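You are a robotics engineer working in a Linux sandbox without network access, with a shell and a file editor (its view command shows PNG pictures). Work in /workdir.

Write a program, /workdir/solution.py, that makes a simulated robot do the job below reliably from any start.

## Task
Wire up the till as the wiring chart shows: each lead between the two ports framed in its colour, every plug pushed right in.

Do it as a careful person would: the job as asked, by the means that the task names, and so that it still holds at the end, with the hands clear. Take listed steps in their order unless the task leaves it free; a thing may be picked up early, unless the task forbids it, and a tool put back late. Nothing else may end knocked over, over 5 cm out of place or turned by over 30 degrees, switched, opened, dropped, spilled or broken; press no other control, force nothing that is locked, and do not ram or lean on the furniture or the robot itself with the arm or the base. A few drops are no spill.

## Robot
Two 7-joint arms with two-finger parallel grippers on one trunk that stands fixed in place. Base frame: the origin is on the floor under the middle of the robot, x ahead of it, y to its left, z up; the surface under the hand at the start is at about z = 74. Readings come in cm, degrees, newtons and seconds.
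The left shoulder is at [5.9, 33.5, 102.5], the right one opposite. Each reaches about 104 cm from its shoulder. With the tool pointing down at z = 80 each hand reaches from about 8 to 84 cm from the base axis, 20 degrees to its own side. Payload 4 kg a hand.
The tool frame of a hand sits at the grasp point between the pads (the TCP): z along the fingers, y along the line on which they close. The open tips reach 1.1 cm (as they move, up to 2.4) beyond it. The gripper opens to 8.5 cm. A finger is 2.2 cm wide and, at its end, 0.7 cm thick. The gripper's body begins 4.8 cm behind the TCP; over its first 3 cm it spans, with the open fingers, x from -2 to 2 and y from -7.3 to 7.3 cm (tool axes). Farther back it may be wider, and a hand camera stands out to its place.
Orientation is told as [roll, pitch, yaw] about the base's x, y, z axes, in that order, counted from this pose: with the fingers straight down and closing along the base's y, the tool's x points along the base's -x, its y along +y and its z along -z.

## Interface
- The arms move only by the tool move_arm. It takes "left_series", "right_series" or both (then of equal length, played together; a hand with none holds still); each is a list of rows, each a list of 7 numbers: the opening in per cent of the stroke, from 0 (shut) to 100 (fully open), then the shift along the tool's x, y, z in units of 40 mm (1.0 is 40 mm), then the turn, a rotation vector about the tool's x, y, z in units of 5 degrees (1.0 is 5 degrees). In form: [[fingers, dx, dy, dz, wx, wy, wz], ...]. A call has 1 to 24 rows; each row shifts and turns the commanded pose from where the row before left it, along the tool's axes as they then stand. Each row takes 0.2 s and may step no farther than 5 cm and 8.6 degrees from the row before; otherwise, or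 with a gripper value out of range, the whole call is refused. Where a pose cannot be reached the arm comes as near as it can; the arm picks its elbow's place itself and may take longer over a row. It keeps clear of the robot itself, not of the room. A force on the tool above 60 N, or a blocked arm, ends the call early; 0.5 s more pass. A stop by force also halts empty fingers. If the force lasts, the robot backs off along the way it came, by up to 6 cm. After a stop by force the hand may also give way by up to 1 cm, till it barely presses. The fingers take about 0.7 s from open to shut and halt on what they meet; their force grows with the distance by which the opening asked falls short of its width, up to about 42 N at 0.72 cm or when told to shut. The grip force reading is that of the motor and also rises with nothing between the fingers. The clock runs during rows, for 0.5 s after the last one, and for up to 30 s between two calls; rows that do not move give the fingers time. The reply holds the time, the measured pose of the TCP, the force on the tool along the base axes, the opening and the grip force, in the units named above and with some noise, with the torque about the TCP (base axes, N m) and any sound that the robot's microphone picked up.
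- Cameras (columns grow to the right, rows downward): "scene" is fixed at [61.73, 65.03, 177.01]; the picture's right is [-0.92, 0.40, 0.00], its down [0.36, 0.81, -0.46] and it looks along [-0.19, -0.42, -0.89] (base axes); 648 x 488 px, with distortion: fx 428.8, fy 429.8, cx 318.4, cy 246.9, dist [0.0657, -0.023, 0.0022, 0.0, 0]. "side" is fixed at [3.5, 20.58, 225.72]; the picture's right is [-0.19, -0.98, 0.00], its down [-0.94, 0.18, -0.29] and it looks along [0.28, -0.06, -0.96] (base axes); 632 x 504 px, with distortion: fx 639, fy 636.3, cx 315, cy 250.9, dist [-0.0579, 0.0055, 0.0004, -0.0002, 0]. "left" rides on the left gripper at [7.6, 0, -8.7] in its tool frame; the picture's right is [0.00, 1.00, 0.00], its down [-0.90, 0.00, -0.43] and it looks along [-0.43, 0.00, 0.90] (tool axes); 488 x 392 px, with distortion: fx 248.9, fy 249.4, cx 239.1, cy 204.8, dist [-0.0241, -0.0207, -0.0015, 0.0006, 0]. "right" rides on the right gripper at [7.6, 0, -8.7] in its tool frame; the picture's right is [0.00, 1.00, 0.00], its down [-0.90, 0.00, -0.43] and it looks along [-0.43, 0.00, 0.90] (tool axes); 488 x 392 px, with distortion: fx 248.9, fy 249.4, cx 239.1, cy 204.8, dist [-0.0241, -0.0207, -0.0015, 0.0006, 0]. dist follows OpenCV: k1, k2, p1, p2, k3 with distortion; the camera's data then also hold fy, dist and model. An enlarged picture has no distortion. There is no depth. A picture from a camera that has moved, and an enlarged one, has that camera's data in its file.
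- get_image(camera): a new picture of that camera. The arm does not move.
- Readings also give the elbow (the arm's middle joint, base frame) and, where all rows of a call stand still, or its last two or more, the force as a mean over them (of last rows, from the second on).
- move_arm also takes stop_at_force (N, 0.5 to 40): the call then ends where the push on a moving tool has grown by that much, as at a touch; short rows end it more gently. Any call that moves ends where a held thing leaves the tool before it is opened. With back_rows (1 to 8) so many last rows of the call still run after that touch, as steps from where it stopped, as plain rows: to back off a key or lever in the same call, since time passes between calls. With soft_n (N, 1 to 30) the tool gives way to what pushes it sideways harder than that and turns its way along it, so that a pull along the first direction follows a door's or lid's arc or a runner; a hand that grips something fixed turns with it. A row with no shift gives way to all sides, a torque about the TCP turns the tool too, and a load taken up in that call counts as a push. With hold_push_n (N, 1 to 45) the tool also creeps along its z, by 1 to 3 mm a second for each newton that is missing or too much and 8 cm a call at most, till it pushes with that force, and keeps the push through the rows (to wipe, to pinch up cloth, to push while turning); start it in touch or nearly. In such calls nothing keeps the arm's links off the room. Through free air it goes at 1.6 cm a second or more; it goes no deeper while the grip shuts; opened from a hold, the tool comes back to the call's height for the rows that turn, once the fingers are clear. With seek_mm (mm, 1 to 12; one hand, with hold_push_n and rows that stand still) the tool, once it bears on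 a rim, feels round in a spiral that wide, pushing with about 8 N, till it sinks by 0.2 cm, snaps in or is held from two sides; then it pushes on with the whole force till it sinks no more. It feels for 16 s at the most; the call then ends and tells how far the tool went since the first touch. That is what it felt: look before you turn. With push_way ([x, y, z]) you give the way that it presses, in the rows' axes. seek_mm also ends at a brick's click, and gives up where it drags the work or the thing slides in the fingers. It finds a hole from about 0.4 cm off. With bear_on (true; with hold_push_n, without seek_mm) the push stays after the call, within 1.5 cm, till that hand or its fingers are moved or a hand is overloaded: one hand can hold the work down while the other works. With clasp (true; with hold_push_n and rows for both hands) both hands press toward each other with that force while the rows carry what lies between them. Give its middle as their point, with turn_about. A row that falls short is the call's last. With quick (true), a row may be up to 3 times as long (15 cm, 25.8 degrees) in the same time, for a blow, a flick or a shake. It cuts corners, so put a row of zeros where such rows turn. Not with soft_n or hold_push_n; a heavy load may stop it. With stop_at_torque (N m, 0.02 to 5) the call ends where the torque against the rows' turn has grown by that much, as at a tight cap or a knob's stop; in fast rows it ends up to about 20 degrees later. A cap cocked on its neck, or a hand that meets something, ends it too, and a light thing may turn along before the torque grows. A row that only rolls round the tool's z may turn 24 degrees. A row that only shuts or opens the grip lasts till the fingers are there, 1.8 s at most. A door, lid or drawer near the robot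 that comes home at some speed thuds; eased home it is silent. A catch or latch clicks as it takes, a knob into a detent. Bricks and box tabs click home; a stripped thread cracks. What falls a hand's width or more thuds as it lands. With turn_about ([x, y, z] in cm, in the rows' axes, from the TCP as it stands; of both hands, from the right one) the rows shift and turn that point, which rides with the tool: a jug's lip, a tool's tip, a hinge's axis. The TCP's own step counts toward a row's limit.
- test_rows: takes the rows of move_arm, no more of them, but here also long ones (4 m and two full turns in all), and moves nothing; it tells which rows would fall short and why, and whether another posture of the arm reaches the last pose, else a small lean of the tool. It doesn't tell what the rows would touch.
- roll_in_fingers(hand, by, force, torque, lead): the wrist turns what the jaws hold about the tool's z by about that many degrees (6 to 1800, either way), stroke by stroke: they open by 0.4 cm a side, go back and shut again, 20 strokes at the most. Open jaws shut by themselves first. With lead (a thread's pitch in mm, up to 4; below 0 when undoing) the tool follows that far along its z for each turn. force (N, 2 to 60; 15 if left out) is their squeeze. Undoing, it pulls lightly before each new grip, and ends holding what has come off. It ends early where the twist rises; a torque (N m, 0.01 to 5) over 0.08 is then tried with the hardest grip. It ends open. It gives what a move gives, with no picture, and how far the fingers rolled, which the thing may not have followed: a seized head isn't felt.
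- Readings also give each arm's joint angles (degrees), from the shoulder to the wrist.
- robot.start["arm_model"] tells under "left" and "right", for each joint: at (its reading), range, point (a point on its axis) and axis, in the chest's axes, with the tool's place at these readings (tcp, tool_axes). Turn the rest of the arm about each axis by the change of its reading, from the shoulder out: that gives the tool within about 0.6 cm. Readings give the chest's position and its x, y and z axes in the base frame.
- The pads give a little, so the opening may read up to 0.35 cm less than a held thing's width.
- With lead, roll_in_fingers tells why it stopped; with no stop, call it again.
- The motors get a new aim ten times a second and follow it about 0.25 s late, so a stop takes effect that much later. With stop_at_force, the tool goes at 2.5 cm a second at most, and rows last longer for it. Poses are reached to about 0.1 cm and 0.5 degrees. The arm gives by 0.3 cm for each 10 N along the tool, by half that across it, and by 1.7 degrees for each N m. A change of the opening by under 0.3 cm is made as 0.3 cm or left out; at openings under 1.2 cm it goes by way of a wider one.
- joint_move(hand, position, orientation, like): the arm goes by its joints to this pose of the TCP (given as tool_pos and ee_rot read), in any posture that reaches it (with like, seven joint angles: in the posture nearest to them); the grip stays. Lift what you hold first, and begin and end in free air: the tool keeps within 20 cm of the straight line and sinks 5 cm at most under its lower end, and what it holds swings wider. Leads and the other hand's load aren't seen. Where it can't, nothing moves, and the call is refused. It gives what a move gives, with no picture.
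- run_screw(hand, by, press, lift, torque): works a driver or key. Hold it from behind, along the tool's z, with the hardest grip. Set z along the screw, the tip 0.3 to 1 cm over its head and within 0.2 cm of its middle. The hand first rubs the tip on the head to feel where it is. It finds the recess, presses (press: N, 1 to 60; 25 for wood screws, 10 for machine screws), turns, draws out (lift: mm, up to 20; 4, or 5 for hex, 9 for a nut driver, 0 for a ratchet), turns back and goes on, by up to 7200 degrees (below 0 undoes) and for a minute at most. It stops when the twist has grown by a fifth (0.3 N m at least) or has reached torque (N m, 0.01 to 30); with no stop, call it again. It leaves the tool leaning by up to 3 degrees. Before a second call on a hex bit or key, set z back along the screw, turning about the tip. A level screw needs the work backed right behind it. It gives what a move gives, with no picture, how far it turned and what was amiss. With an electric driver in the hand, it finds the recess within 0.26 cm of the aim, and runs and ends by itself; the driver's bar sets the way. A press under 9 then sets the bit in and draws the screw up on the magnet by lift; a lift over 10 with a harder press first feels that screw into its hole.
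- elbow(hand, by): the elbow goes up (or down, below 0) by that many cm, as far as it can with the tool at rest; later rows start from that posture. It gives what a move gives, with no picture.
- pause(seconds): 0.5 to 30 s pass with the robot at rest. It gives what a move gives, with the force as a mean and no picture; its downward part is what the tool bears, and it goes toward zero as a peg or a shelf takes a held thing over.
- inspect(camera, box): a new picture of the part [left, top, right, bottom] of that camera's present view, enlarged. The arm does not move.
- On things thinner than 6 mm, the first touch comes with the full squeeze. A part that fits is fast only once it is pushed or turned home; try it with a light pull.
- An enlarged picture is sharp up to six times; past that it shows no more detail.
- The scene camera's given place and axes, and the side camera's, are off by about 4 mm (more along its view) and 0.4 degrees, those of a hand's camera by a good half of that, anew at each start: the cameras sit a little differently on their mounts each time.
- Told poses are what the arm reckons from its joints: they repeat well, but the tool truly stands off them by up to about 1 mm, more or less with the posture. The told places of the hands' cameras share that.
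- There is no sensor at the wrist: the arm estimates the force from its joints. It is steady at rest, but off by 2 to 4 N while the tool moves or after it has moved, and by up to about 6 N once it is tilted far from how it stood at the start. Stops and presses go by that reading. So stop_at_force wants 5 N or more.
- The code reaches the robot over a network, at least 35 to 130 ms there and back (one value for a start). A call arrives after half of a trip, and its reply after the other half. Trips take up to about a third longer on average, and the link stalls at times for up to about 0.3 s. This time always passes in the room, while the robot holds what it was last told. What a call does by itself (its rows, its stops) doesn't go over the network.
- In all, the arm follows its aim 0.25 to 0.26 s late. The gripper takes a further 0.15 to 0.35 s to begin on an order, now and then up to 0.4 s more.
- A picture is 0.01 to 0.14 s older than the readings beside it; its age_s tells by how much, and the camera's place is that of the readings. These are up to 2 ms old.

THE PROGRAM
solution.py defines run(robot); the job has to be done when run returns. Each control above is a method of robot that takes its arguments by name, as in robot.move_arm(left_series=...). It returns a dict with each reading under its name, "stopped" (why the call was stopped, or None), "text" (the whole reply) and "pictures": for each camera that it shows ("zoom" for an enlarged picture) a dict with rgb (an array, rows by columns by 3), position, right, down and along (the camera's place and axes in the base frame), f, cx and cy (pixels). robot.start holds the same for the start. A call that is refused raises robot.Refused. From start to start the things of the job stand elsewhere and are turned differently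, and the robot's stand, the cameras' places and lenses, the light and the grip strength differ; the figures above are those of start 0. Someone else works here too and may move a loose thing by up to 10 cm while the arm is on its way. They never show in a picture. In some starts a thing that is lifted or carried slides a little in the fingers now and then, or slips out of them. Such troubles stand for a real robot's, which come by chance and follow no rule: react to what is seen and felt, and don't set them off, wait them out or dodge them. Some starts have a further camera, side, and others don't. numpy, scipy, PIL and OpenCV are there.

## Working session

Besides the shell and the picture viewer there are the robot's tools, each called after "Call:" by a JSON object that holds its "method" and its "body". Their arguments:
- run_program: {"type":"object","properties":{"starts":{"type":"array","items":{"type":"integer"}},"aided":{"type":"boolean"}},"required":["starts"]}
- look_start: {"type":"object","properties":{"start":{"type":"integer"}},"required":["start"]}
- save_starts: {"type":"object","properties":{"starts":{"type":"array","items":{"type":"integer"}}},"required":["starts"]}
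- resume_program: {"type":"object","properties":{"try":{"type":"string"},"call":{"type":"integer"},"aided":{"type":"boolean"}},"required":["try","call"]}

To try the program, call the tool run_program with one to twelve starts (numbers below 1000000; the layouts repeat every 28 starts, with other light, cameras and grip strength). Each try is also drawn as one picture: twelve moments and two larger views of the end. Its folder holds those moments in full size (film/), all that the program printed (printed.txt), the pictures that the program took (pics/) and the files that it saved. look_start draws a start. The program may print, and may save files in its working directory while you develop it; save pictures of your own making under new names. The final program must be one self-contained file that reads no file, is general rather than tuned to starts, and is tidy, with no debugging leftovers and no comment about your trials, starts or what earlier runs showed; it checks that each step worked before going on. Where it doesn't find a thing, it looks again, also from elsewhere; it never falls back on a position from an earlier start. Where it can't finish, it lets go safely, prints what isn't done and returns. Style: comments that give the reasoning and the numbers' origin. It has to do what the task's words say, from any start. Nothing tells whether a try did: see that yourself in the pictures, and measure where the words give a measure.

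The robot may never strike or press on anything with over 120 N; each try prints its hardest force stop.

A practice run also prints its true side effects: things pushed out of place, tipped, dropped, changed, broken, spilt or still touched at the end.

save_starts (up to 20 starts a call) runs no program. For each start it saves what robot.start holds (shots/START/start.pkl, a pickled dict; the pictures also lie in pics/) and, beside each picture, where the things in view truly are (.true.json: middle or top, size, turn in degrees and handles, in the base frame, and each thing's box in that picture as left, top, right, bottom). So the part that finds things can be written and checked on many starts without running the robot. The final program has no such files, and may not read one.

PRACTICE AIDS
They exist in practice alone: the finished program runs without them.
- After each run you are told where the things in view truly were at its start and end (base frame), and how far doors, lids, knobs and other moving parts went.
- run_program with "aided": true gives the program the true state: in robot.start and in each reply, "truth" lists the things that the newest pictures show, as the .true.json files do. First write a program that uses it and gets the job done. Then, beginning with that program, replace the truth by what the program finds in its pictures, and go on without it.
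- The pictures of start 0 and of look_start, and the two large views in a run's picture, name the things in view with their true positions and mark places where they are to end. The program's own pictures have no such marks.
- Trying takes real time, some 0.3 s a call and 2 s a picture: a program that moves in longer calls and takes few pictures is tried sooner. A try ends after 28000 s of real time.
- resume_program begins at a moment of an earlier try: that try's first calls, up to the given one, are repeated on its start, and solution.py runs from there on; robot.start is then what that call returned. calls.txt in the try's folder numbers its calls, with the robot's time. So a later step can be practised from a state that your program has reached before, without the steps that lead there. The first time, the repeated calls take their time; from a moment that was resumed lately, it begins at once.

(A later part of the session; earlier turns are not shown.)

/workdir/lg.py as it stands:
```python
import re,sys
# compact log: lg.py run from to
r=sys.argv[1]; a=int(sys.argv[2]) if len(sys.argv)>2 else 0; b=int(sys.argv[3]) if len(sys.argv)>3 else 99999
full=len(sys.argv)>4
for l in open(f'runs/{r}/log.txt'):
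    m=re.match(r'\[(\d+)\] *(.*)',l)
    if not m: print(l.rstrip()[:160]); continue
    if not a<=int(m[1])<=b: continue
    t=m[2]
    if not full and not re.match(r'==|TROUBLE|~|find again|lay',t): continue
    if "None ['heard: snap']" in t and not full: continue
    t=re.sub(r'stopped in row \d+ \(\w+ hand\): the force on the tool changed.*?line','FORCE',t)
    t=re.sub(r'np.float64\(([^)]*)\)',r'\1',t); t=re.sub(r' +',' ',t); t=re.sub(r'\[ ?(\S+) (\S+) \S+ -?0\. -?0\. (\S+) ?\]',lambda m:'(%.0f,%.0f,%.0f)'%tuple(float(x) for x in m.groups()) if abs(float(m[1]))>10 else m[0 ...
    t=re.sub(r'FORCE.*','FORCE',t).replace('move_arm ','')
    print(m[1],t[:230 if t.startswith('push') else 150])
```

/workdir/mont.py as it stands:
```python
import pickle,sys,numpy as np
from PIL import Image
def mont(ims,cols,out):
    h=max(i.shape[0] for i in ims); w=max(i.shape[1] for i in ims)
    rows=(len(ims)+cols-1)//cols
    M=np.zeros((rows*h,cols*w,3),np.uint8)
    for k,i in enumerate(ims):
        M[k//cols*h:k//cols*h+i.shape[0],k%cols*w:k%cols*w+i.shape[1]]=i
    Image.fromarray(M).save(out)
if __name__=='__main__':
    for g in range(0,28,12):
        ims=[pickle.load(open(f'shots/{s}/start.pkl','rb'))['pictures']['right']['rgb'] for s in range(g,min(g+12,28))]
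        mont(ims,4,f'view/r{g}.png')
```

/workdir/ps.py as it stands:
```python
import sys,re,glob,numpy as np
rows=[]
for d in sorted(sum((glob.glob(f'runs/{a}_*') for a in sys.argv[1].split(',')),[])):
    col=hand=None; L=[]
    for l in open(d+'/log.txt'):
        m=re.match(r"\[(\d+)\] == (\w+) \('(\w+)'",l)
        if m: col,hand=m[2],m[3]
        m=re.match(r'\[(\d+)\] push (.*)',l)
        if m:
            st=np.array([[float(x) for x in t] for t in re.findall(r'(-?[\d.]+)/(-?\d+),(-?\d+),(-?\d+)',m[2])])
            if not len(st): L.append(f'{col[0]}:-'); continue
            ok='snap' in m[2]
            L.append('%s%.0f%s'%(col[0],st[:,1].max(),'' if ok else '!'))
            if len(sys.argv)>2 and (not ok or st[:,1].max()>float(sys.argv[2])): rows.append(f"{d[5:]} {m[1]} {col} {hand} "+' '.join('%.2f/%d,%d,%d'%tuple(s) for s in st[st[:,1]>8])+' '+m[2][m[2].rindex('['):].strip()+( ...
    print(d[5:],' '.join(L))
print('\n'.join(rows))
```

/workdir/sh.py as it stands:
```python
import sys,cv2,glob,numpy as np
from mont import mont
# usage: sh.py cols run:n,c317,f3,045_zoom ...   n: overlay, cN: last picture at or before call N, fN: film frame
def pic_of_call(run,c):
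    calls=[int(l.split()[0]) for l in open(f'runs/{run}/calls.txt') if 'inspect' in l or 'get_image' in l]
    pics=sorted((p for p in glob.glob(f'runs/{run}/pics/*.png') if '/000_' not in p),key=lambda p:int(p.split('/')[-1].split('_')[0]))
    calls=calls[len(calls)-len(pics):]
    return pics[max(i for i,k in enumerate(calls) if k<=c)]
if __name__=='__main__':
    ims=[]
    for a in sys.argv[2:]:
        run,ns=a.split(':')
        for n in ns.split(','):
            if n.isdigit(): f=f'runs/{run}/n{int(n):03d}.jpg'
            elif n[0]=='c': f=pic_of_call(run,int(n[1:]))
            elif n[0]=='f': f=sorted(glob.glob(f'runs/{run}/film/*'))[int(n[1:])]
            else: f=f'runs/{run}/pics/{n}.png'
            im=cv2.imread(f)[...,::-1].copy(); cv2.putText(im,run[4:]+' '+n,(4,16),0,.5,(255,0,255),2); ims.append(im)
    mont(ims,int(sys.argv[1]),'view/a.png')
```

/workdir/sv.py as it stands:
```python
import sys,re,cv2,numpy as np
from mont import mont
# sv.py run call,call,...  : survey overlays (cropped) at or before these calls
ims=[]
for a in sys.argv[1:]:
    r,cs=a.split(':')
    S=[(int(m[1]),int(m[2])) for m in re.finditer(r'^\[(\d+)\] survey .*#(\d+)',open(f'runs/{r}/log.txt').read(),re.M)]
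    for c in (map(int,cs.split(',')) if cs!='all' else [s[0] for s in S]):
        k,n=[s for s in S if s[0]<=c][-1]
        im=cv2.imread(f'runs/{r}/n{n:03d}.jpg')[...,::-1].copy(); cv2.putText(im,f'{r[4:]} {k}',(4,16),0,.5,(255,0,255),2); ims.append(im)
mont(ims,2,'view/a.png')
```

```bash
cd /workdir && cp -r src src_v3c; python lg.py 022_start15 | cut -c1-110 | head -44; python sv.py 022_start15:41,90,135,180,225,270,315,360,410,460
```

```text
48 == green ('right', -12.0, True) (45,-13,-6) (61,-16,-0) 
87 == white ('right', -12.0, True) (51,-35,6) (59,-35,-14) 
134 == white ('right', -12.0, True) (50,-25,6) (61,-6,-0) 
172 == yellow ('left', -12.0, True) (55,31,0) (61,42,-2) 
211 == yellow ('left', -12.0, True) (56,21,-24) (62,16,-0) 
252 == red ('right', -12.0, True) (58,4,12) (58,-26,-0) 
305 == red ('left', -12.0, True) (53,7,54) (62,-1,0) 
351 == green ('left', -12.0, True) (48,-2,42) (62,5,1) 
424 find again green [array([60.37, 5.01, 77.91, 0. , 0. , 0. ])] 
436 == drag green (62,3,-30) hidden False hooks {} grips 0 first False 
457 ~ None ['heard: thud'] 
463 == doubtful green (62,-16,-0) True 
474 find again green [array([ 55.64, -9.39, 77.97, 0. , 0. , -48. ])] 
478 == mend green False True 
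496 == drag green (51,-2,-114) hidden False hooks {} grips 0 first False 
500 == green None (51,-2,-114) (62,5,0) 
500 == drag green (46,-1,-172) hidden True hooks {} grips 8 first False 
524 == blue ('left', -12.0, True) (52,38,12) (62,10,0) 
525 ~ None ['heard: thud'] 
541 ~ FORCE
571 == doubtful white (61,-36,-13) True 
576 == doubtful green (61,-16,-5) True 
586 find again green [] 
592 find again green [] 
597 find again green [] 
602 find again green [] 
602 TROUBLE a green port is not to be found 
608 == doubtful green (61,-16,-5) True 
619 find again green [] 
626 find again green [] 
631 find again green [] 
635 find again green [] 
635 TROUBLE a green port is not to be found 
641 == doubtful green (61,-16,-5) True 
651 find again green [] 
656 find again green [] 
662 find again green [] 
666 find again green [] 
666 TROUBLE a green port is not to be found 
672 == doubtful green (61,-16,-5) True 
683 find again green [] 
688 find again green [] 
693 find again green [] 
697 find again green [] Traceback (most recent call last):
  File "/workdir/sv.py", line 9, in <module>
    k,n=[s for s in S if s[0]<=c][-1]
        ~~~~~~~~~~~~~~~~~~~~~~~~~^^^^
IndexError: list index out of range
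```

View /workdir/view/a.png

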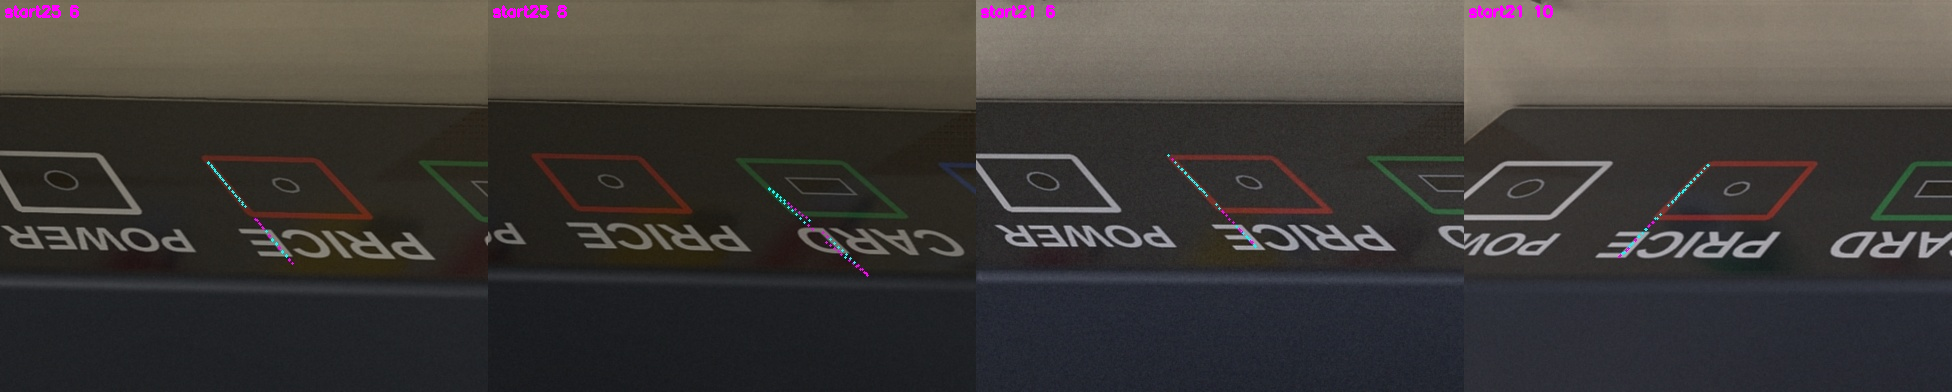

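```bash
cd /workdir && sed -i 's/k,n=\[s for s in S if s\[0\]<=c\]\[-1\]/k,n=([S[0]]+[s for s in S if s[0]<=c])[-1]/' sv.py; python sv.py 022_start15:48,252,305,351,436,496,524,571; python lg.py 022_start15 351 436 f | grep -v "^... port" | cut -c1-300; grep "\] push" runs/022_start15/log.txt | tail -4 | cut -c1-600
```

```text
351 == green ('left', -12.0, True) (48,-2,42) (62,5,1) 
356 close green (48,-2,46) 0.72 moved 0.09 3.59 [0.005, 0.002, 0.008, 0.001] #67
360 grasp green 2.30 None gap 1.80 [ 1. -0.1 -1.4] dz -0.00 [ 0.06 0.05 -0.03] covered 0.000 #68
365 held 1.80 slid [ 0.07 0.05 -0. ] #69
365 gap port [-0.03 0.03 0. 0. 0. -0.12] 0.79 #70
374 push -0.78/3,-0,-1(-0.05 -0.06 -0) -0.78/9,0,2(-0.06 -0.07 0) -0.77/13,0,1(-0.07 -0.11 1) -0.75/16,2,3(-0.08 -0.26 1) [0. 0. 0.] 1.80 
378 held 1.80 slid [0.13 0.05 0. ] #71
378 gap port [ 0.01 0.02 0. 0. 0. -0.07] 0.79 #72
402 push -0.66/-1,-2,-0(0.04 0.07 0) -0.61/5,-1,1(-0.02 0.07 0) -0.60/10,0,2(-0.01 0.03 1) -0.53/14,1,2(0.00 -0.17 1) -0.45/15,0,-1(-0.03 -0.41 1) -0.33/17,2,-2(-0.03 -0.59 2) 0.06/16,0,-2(-0.16 -0.53 2) 0.07/20,1,-1(-0.16 -0.52 2) 0.
406 held 1.80 slid [-0.63 0. 0. ] #73
406 gap port [-0.07 -0.49 0. 0. 0. -0.33] 0.25 #74
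414 seat port 0 [-0.57 -0.01 0. 0. 0. 0.05] 0.40 #75
424 find again green [array([60.37, 5.01, 77.91, 0. , 0. , 0. ])] 
428 seat port 1 [ 1.23 -0.04 0. 0. 0. 0.23] 0.79 #82
428 seat plug [-1.34 0. 0. 0. 0. -1.46] 0.51 #83
436 survey 2 g(62,3,-30|1.1|48) b(52,38,12|1.1|48) b(50,47,12|1.2|48) #84
436 costs g3:1.1wrb b38:2.3y b47:22.3y 
436 == drag green (62,3,-30) hidden False hooks {} grips 0 first False 
[374] push -0.78/3,-0,-1(-0.05 -0.06 -0) -0.78/9,0,2(-0.06 -0.07 0) -0.77/13,0,1(-0.07 -0.11 1) -0.75/16,2,3(-0.08 -0.26 1)  [0. 0. 0.] 1.80 
[402] push -0.66/-1,-2,-0(0.04 0.07 0) -0.61/5,-1,1(-0.02 0.07 0) -0.60/10,0,2(-0.01 0.03 1) -0.53/14,1,2(0.00 -0.17 1) -0.45/15,0,-1(-0.03 -0.41 1) -0.33/17,2,-2(-0.03 -0.59 2) 0.06/16,0,-2(-0.16 -0.53 2) 0.07/20,1,-1(-0.16 -0.52 2) 0.09/24,2,1(-0.16 -0.54 2) 0.13/29,2,1(-0.17 -0.64 2) 0.19/32,2,-2(-0.22 -0.80 5) 0.55/32,2,-2(-0.19 -0.84 9) 0.76/32,2,-2(-0.21 -0.91 9) 0.98/32,1,-2(-0.22 -0.99 9) 1.23/33,3,-2(-0.22 -0.92 6) 1.36/38,2,2(-0.23 -0.84 3) 1.47/34,2,4(-0.24 -0.75 0) 1.53/42,2,8(-0.24 -0.67 -2) 1.53/41,1,5(-0.24 -0.67 -2) 1.52/41,3,-1(-0.25 -0.72 -0) 1.51/38,2,-2(-0.23 -0.78 3) 1.50/
[557] push -1.02/1,-1,0(0.00 -0.00 -0) -0.85/1,-1,-2(-0.03 -0.06 0) -0.64/3,-2,-4(-0.03 -0.11 0) -0.35/2,-1,-4(-0.06 -0.13 0) -0.27/7,-0,-2(-0.05 -0.10 0) -0.22/13,-0,-4(-0.05 -0.10 1) -0.09/16,1,-0(-0.06 -0.11 1) 0.36/12,-1,2(-0.12 -0.12 1) heard: snap [ 0.    0.   -0.03] 1.67 
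[728] push -0.96/2,-2,-2(-0.04 -0.02 -0) -0.85/6,-1,-2(-0.05 -0.02 0) -0.56/5,-2,-2(-0.05 -0.01 0) -0.50/10,-2,-0(-0.03 -0.02 0) -0.30/13,-1,1(-0.03 0.00 0) -0.18/16,0,1(-0.05 -0.02 1) -0.18/22,1,4(-0.05 -0.01 1) 0.20/19,0,4(-0.04 0.00 1) heard: snap [0.   0.   0.04] 1.67 
```

View /workdir/view/a.png

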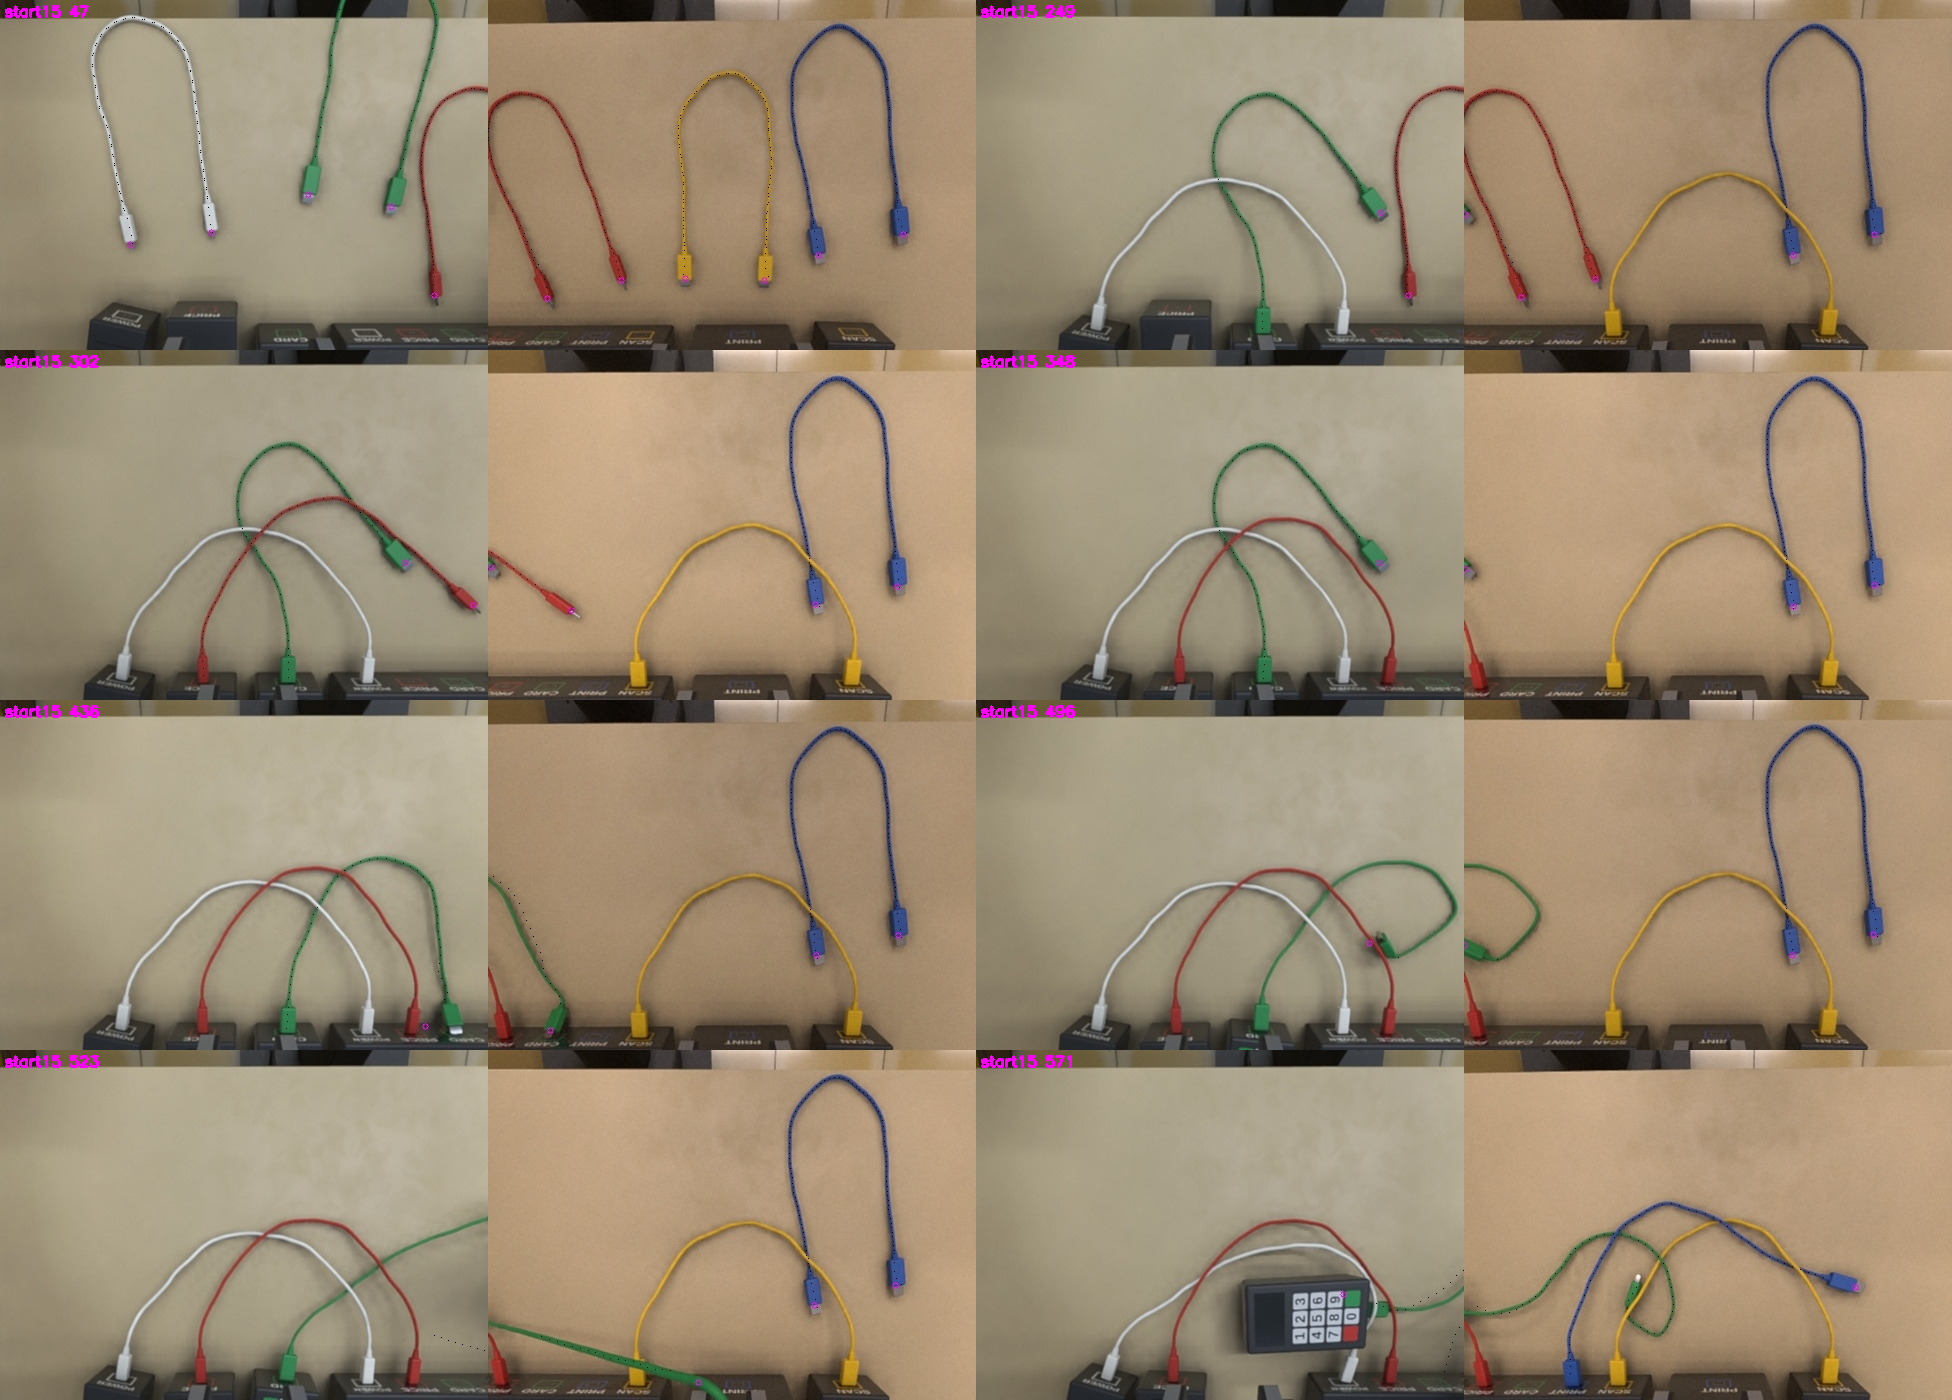

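```bash
cd /workdir && python lg.py 022_start15 436 526 f | grep -v "^... port" | cut -c1-200; python sh.py 4 022_start15:67,68,70,72,74,75,83,85
```

```text
436 survey 2 g(62,3,-30|1.1|48) b(52,38,12|1.1|48) b(50,47,12|1.2|48) #84
436 costs g3:1.1wrb b38:2.3y b47:22.3y 
436 == drag green (62,3,-30) hidden False hooks {} grips 0 first False 
444 pinch left 0 (52,3,8) (52,3,17) goal (39,2,8) 0.00 #85
448 pinched 0.24 [-0.7 1.7 1.4] 
457 ~ None ['heard: thud'] 
463 survey 2 g(50,-2,-132|1.1|48) b(52,38,12|1.1|48) b(50,47,12|1.2|48) #86
463 == doubtful green (62,-16,-0) True 
468 seat port 0 [1.02 0.92 0. 0. 0. 3.05] 0.19 #87
474 find again green [array([ 55.64, -9.39, 77.97, 0. , 0. , -48. ])] 
478 seat port 1 [ 0.03 0.09 0. 0. 0. -0.29] 0.79 #90
478 seat plug [-0.02 0.02 0. 0. 0. 1.59] 0.81 #91
478 == mend green False True 
482 grasp green 2.30 None gap 1.80 [0.8 1.4 3.1] dz 0.09 [ 0.01 -0.02 -0. ] covered 0.000 #92
490 seat port 1 [ 0.13 -0.01 0. 0. 0. -4.7 ] 0.79 #93
490 seat plug [-0.14 -0.01 0. 0. 0. 3.73] 0.85 #94
496 survey 2 g(51,-2,-114|0.9|0) b(52,38,12|1.1|48) b(50,47,12|1.2|48) #95
496 costs g-2:-0.1 b38:2.3y b47:22.3y 
496 == drag green (51,-2,-114) hidden False hooks {} grips 0 first False 
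500 == green None (51,-2,-114) (62,5,0) 
500 == drag green (46,-1,-172) hidden True hooks {} grips 8 first False 
506 pinch left 0 (51,4,-50) (51,4,-50) goal (43,14,-50) 0.00 #96
510 pinched 0.31 [-0.8 0.8 3. ] 
523 survey 2 g(63,23,60|1.0|18) b(52,38,12|1.1|48) b(50,47,12|1.2|48) #97
523 costs g23:2.4 b38:2.3y b47:22.3y 
524 == blue ('left', -12.0, True) (52,38,12) (62,10,0) 
525 ~ None ['heard: thud'] 
```

View /workdir/view/a.png

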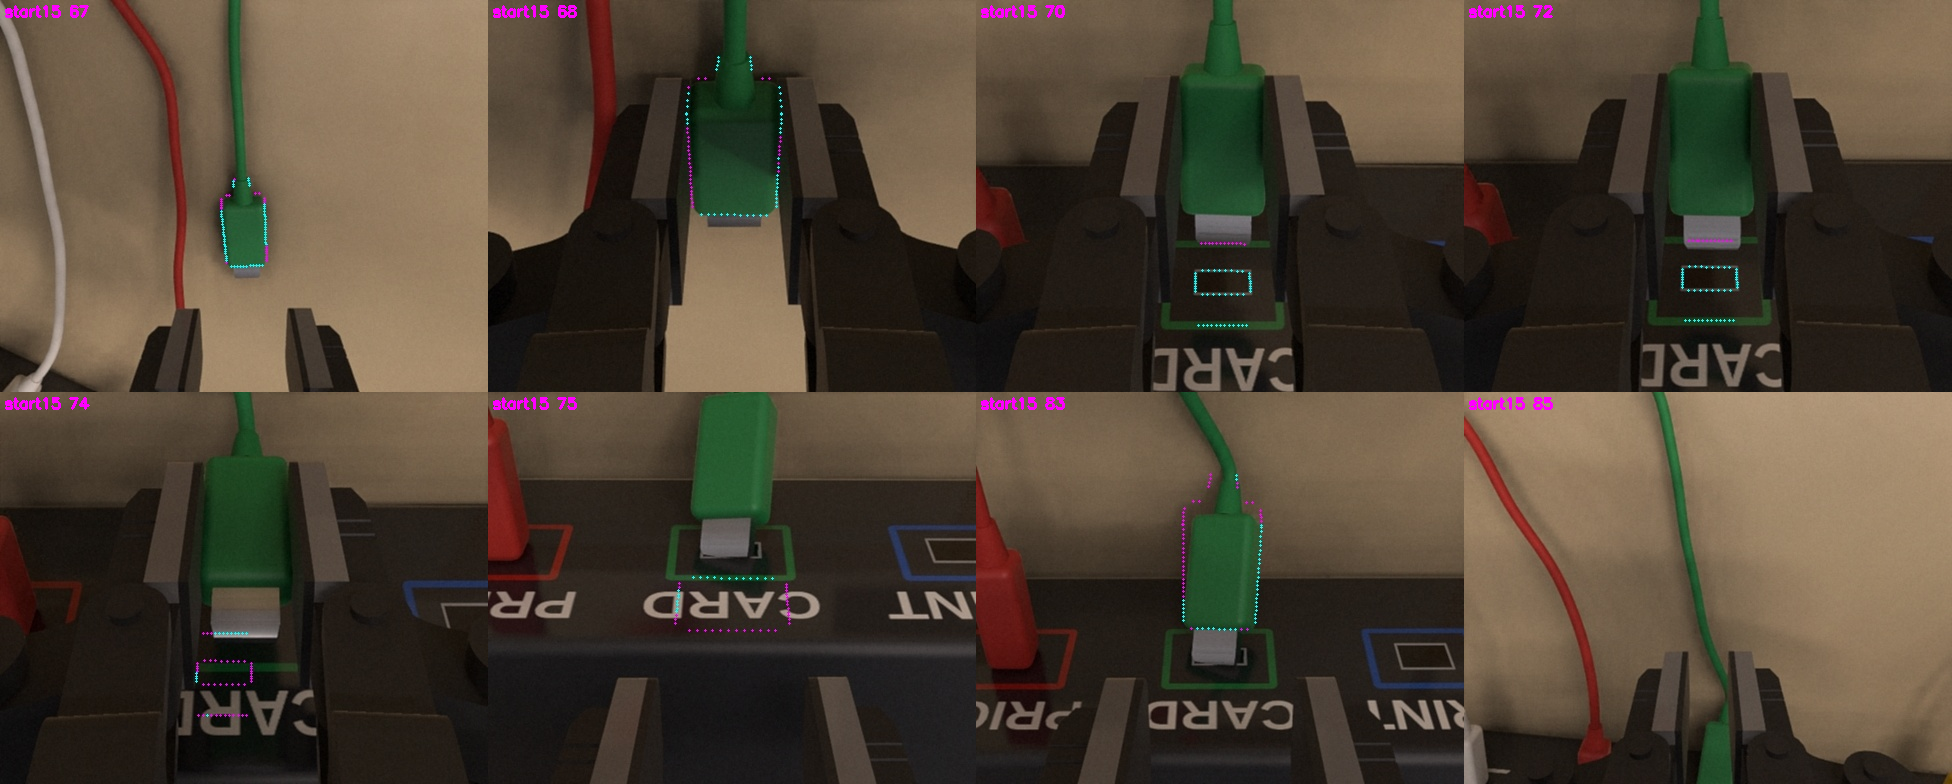

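```bash
cd /workdir && python lg.py 022_start19 | cut -c1-100 | grep -v "~ FORCE" | head -32; python ps.py 022 | cut -c1-100
```

```text
48 == yellow ('left', -12.0, True) (43,4,12) (51,6,-0) 
86 == white ('right', -12.0, True) (46,-46,24) (50,-45,-2) 
127 == yellow ('left', -12.0, True) (41,14,12) (51,31,-1) 
171 == blue ('left', -12.0, True) (37,19,-24) (52,0,-0) 
211 == blue ('left', -12.0, True) (45,32,36) (51,19,-5) 
265 TROUBLE the left arm stopped: FORCE
271 == doubtful blue (52,18,-4) True 
276 TROUBLE the left arm stopped: FORCE
283 == green ('right', -12.0, True) (41,-29,-24) (51,-26,0) 
325 == green ('right', -12.0, True) (45,-20,-24) (52,-5,-0) 
367 == white ('right', -12.0, True) (42,-37,18) (52,-16,0) 
408 == red ('right', -12.0, True) (43,-2,12) (51,-35,-0) 
452 == drag red (49,-2,30) hidden False hooks {} grips 0 first False 
489 == doubtful red (52,-35,0) True 
500 == drag red (47,-0,54) hidden False hooks {} grips 0 first False 
530 == drag red (45,-0,60) hidden False hooks {} grips 0 first False 
559 == drag red (43,-2,66) hidden False hooks {} grips 0 first False 
593 == red ('right', -12.0, True) (43,-3,60) (52,-11,0) 
598 == drag red (44,-3,62) hidden False hooks {} grips 2 first False 
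617 ~ None ['heard: pop'] 
621 == doubtful red (51,-36,3) True 
634 find again red [array([ 50.1 , -25. , 78.01, 0. , 0. , -30. ])] 
647 find again red [array([ 51.44, -31.53, 78.01, 0. , 0. , -18. ])] 
657 find again red [array([ 55.28, -29.61, 78.01, 0. , 0. , -18. ])] 
669 find again red [array([ 56.92, -30.32, 78.01, 0. , 0. , 0. ]), array([ 52.8 , -32.98, 78.01, 0. 
669 TROUBLE the red port does not show clearly 
678 == red ('right', -12.0, True) (32,-15,132) (52,-11,0) 
693 TROUBLE the right arm stopped: FORCE
699 == drag red (31,-15,132) hidden False hooks {} grips 12 first True 
712 TROUBLE the right arm stopped: FORCE
721 == red ('right', -12.0, True) (31,-15,132) (52,-11,0) 
775 lay down (39,-5,25) 
022_start0 g19 w12 g14 w18 r16 r10 y16! y14 y20 b20 b15
022_start1 w11 w11 b19 b18 r25 r17 g14 g15 y17 y37
022_start15 g13 w19 w15 y14 y12 r14 r19 g16! g42! b16 b22
022_start19 y19 w9 y23 b19 b40! g17 g24 w14 r8 r19! r17! r18! r35 r41!
022_start20 w18 g15 g25 w23 r37 r18 b14 y16 b14 y19
022_start23 w11 w14 g17 g35 b22 b19 y20 r11 y14
022_start24 g20 g17 w18 w24 r36 b20 b15 y12 y15 r19
022_start26 w18 y14 y19 g15 w37 r33 b22 b35 g16 r14
022_start27 w15 g15 g19 w12 r37 r14! r37 b23 b19 y14 y10
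022_start4 g20 w15 g24 w14 y27 y28 r23 r13 b15 b38
022_start6 y21 y22 w16 r37 r12 b15 b20 g21 g22 w21
022_start9 g17 g19 w15 w15 r18 r37! r10 y15 y15 b18 b40!
```

```bash
cd /workdir && python lg.py 022_start23 | cut -c1-100 | grep -v "~ FORCE" | head -36
```

```text
43 == white ('right', -12.0, True) (48,-24,12) (59,-35,-6) 
90 == white ('right', -12.0, True) (45,-13,48) (61,-6,0) 
129 == green ('right', -12.0, True) (57,-18,6) (62,-16,-0) 
171 == green ('right', -12.0, True) (56,-8,12) (61,5,-0) 
194 TROUBLE the right arm stopped: FORCE
200 == drag green (56,-8,6) hidden False hooks {} grips 6 first True 
217 TROUBLE the right arm stopped: FORCE
223 == doubtful white (61,-6,-0) True 
235 find again white [array([ 53.03, -3.93, 77.89, 0. , 0. , -18. ])] 
239 == mend white False True 
259 == green ('right', -12.0, True) (49,-6,18) (60,5,-0) 
282 TROUBLE the right arm stopped: FORCE
288 == drag green (50,-4,30) hidden False hooks {} grips 12 first True 
314 == green ('right', -12.0, True) (39,-7,84) (60,5,-0) 
368 == blue ('left', -12.0, True) (51,34,24) (62,10,-0) 
410 == blue ('left', -12.0, True) (46,43,78) (59,29,-1) 
461 == red ('right', -12.0, True) (53,1,-24) (61,-25,-0) 
485 TROUBLE the right arm stopped: FORCE
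492 == yellow ('left', -12.0, True) (48,24,42) (59,42,9) 
538 == drag red (60,3,12) hidden False hooks {} grips 0 first True 
583 == doubtful white (61,-36,-4) True 
592 find again white [] 
597 find again white [] 
601 find again white [] 
605 find again white [] 
605 TROUBLE a white port is not to be found 
631 == doubtful white (61,-36,-4) True 
640 find again white [] 
644 find again white [] 
648 find again white [] 
652 find again white [] 
652 TROUBLE a white port is not to be found 
681 == yellow ('right', -12.0, True) (23,-51,-174) (62,16,0) 
686 TROUBLE the yellow plug is not where it was 
713 == doubtful white (61,-36,-4) True 
722 find again white [] 
```

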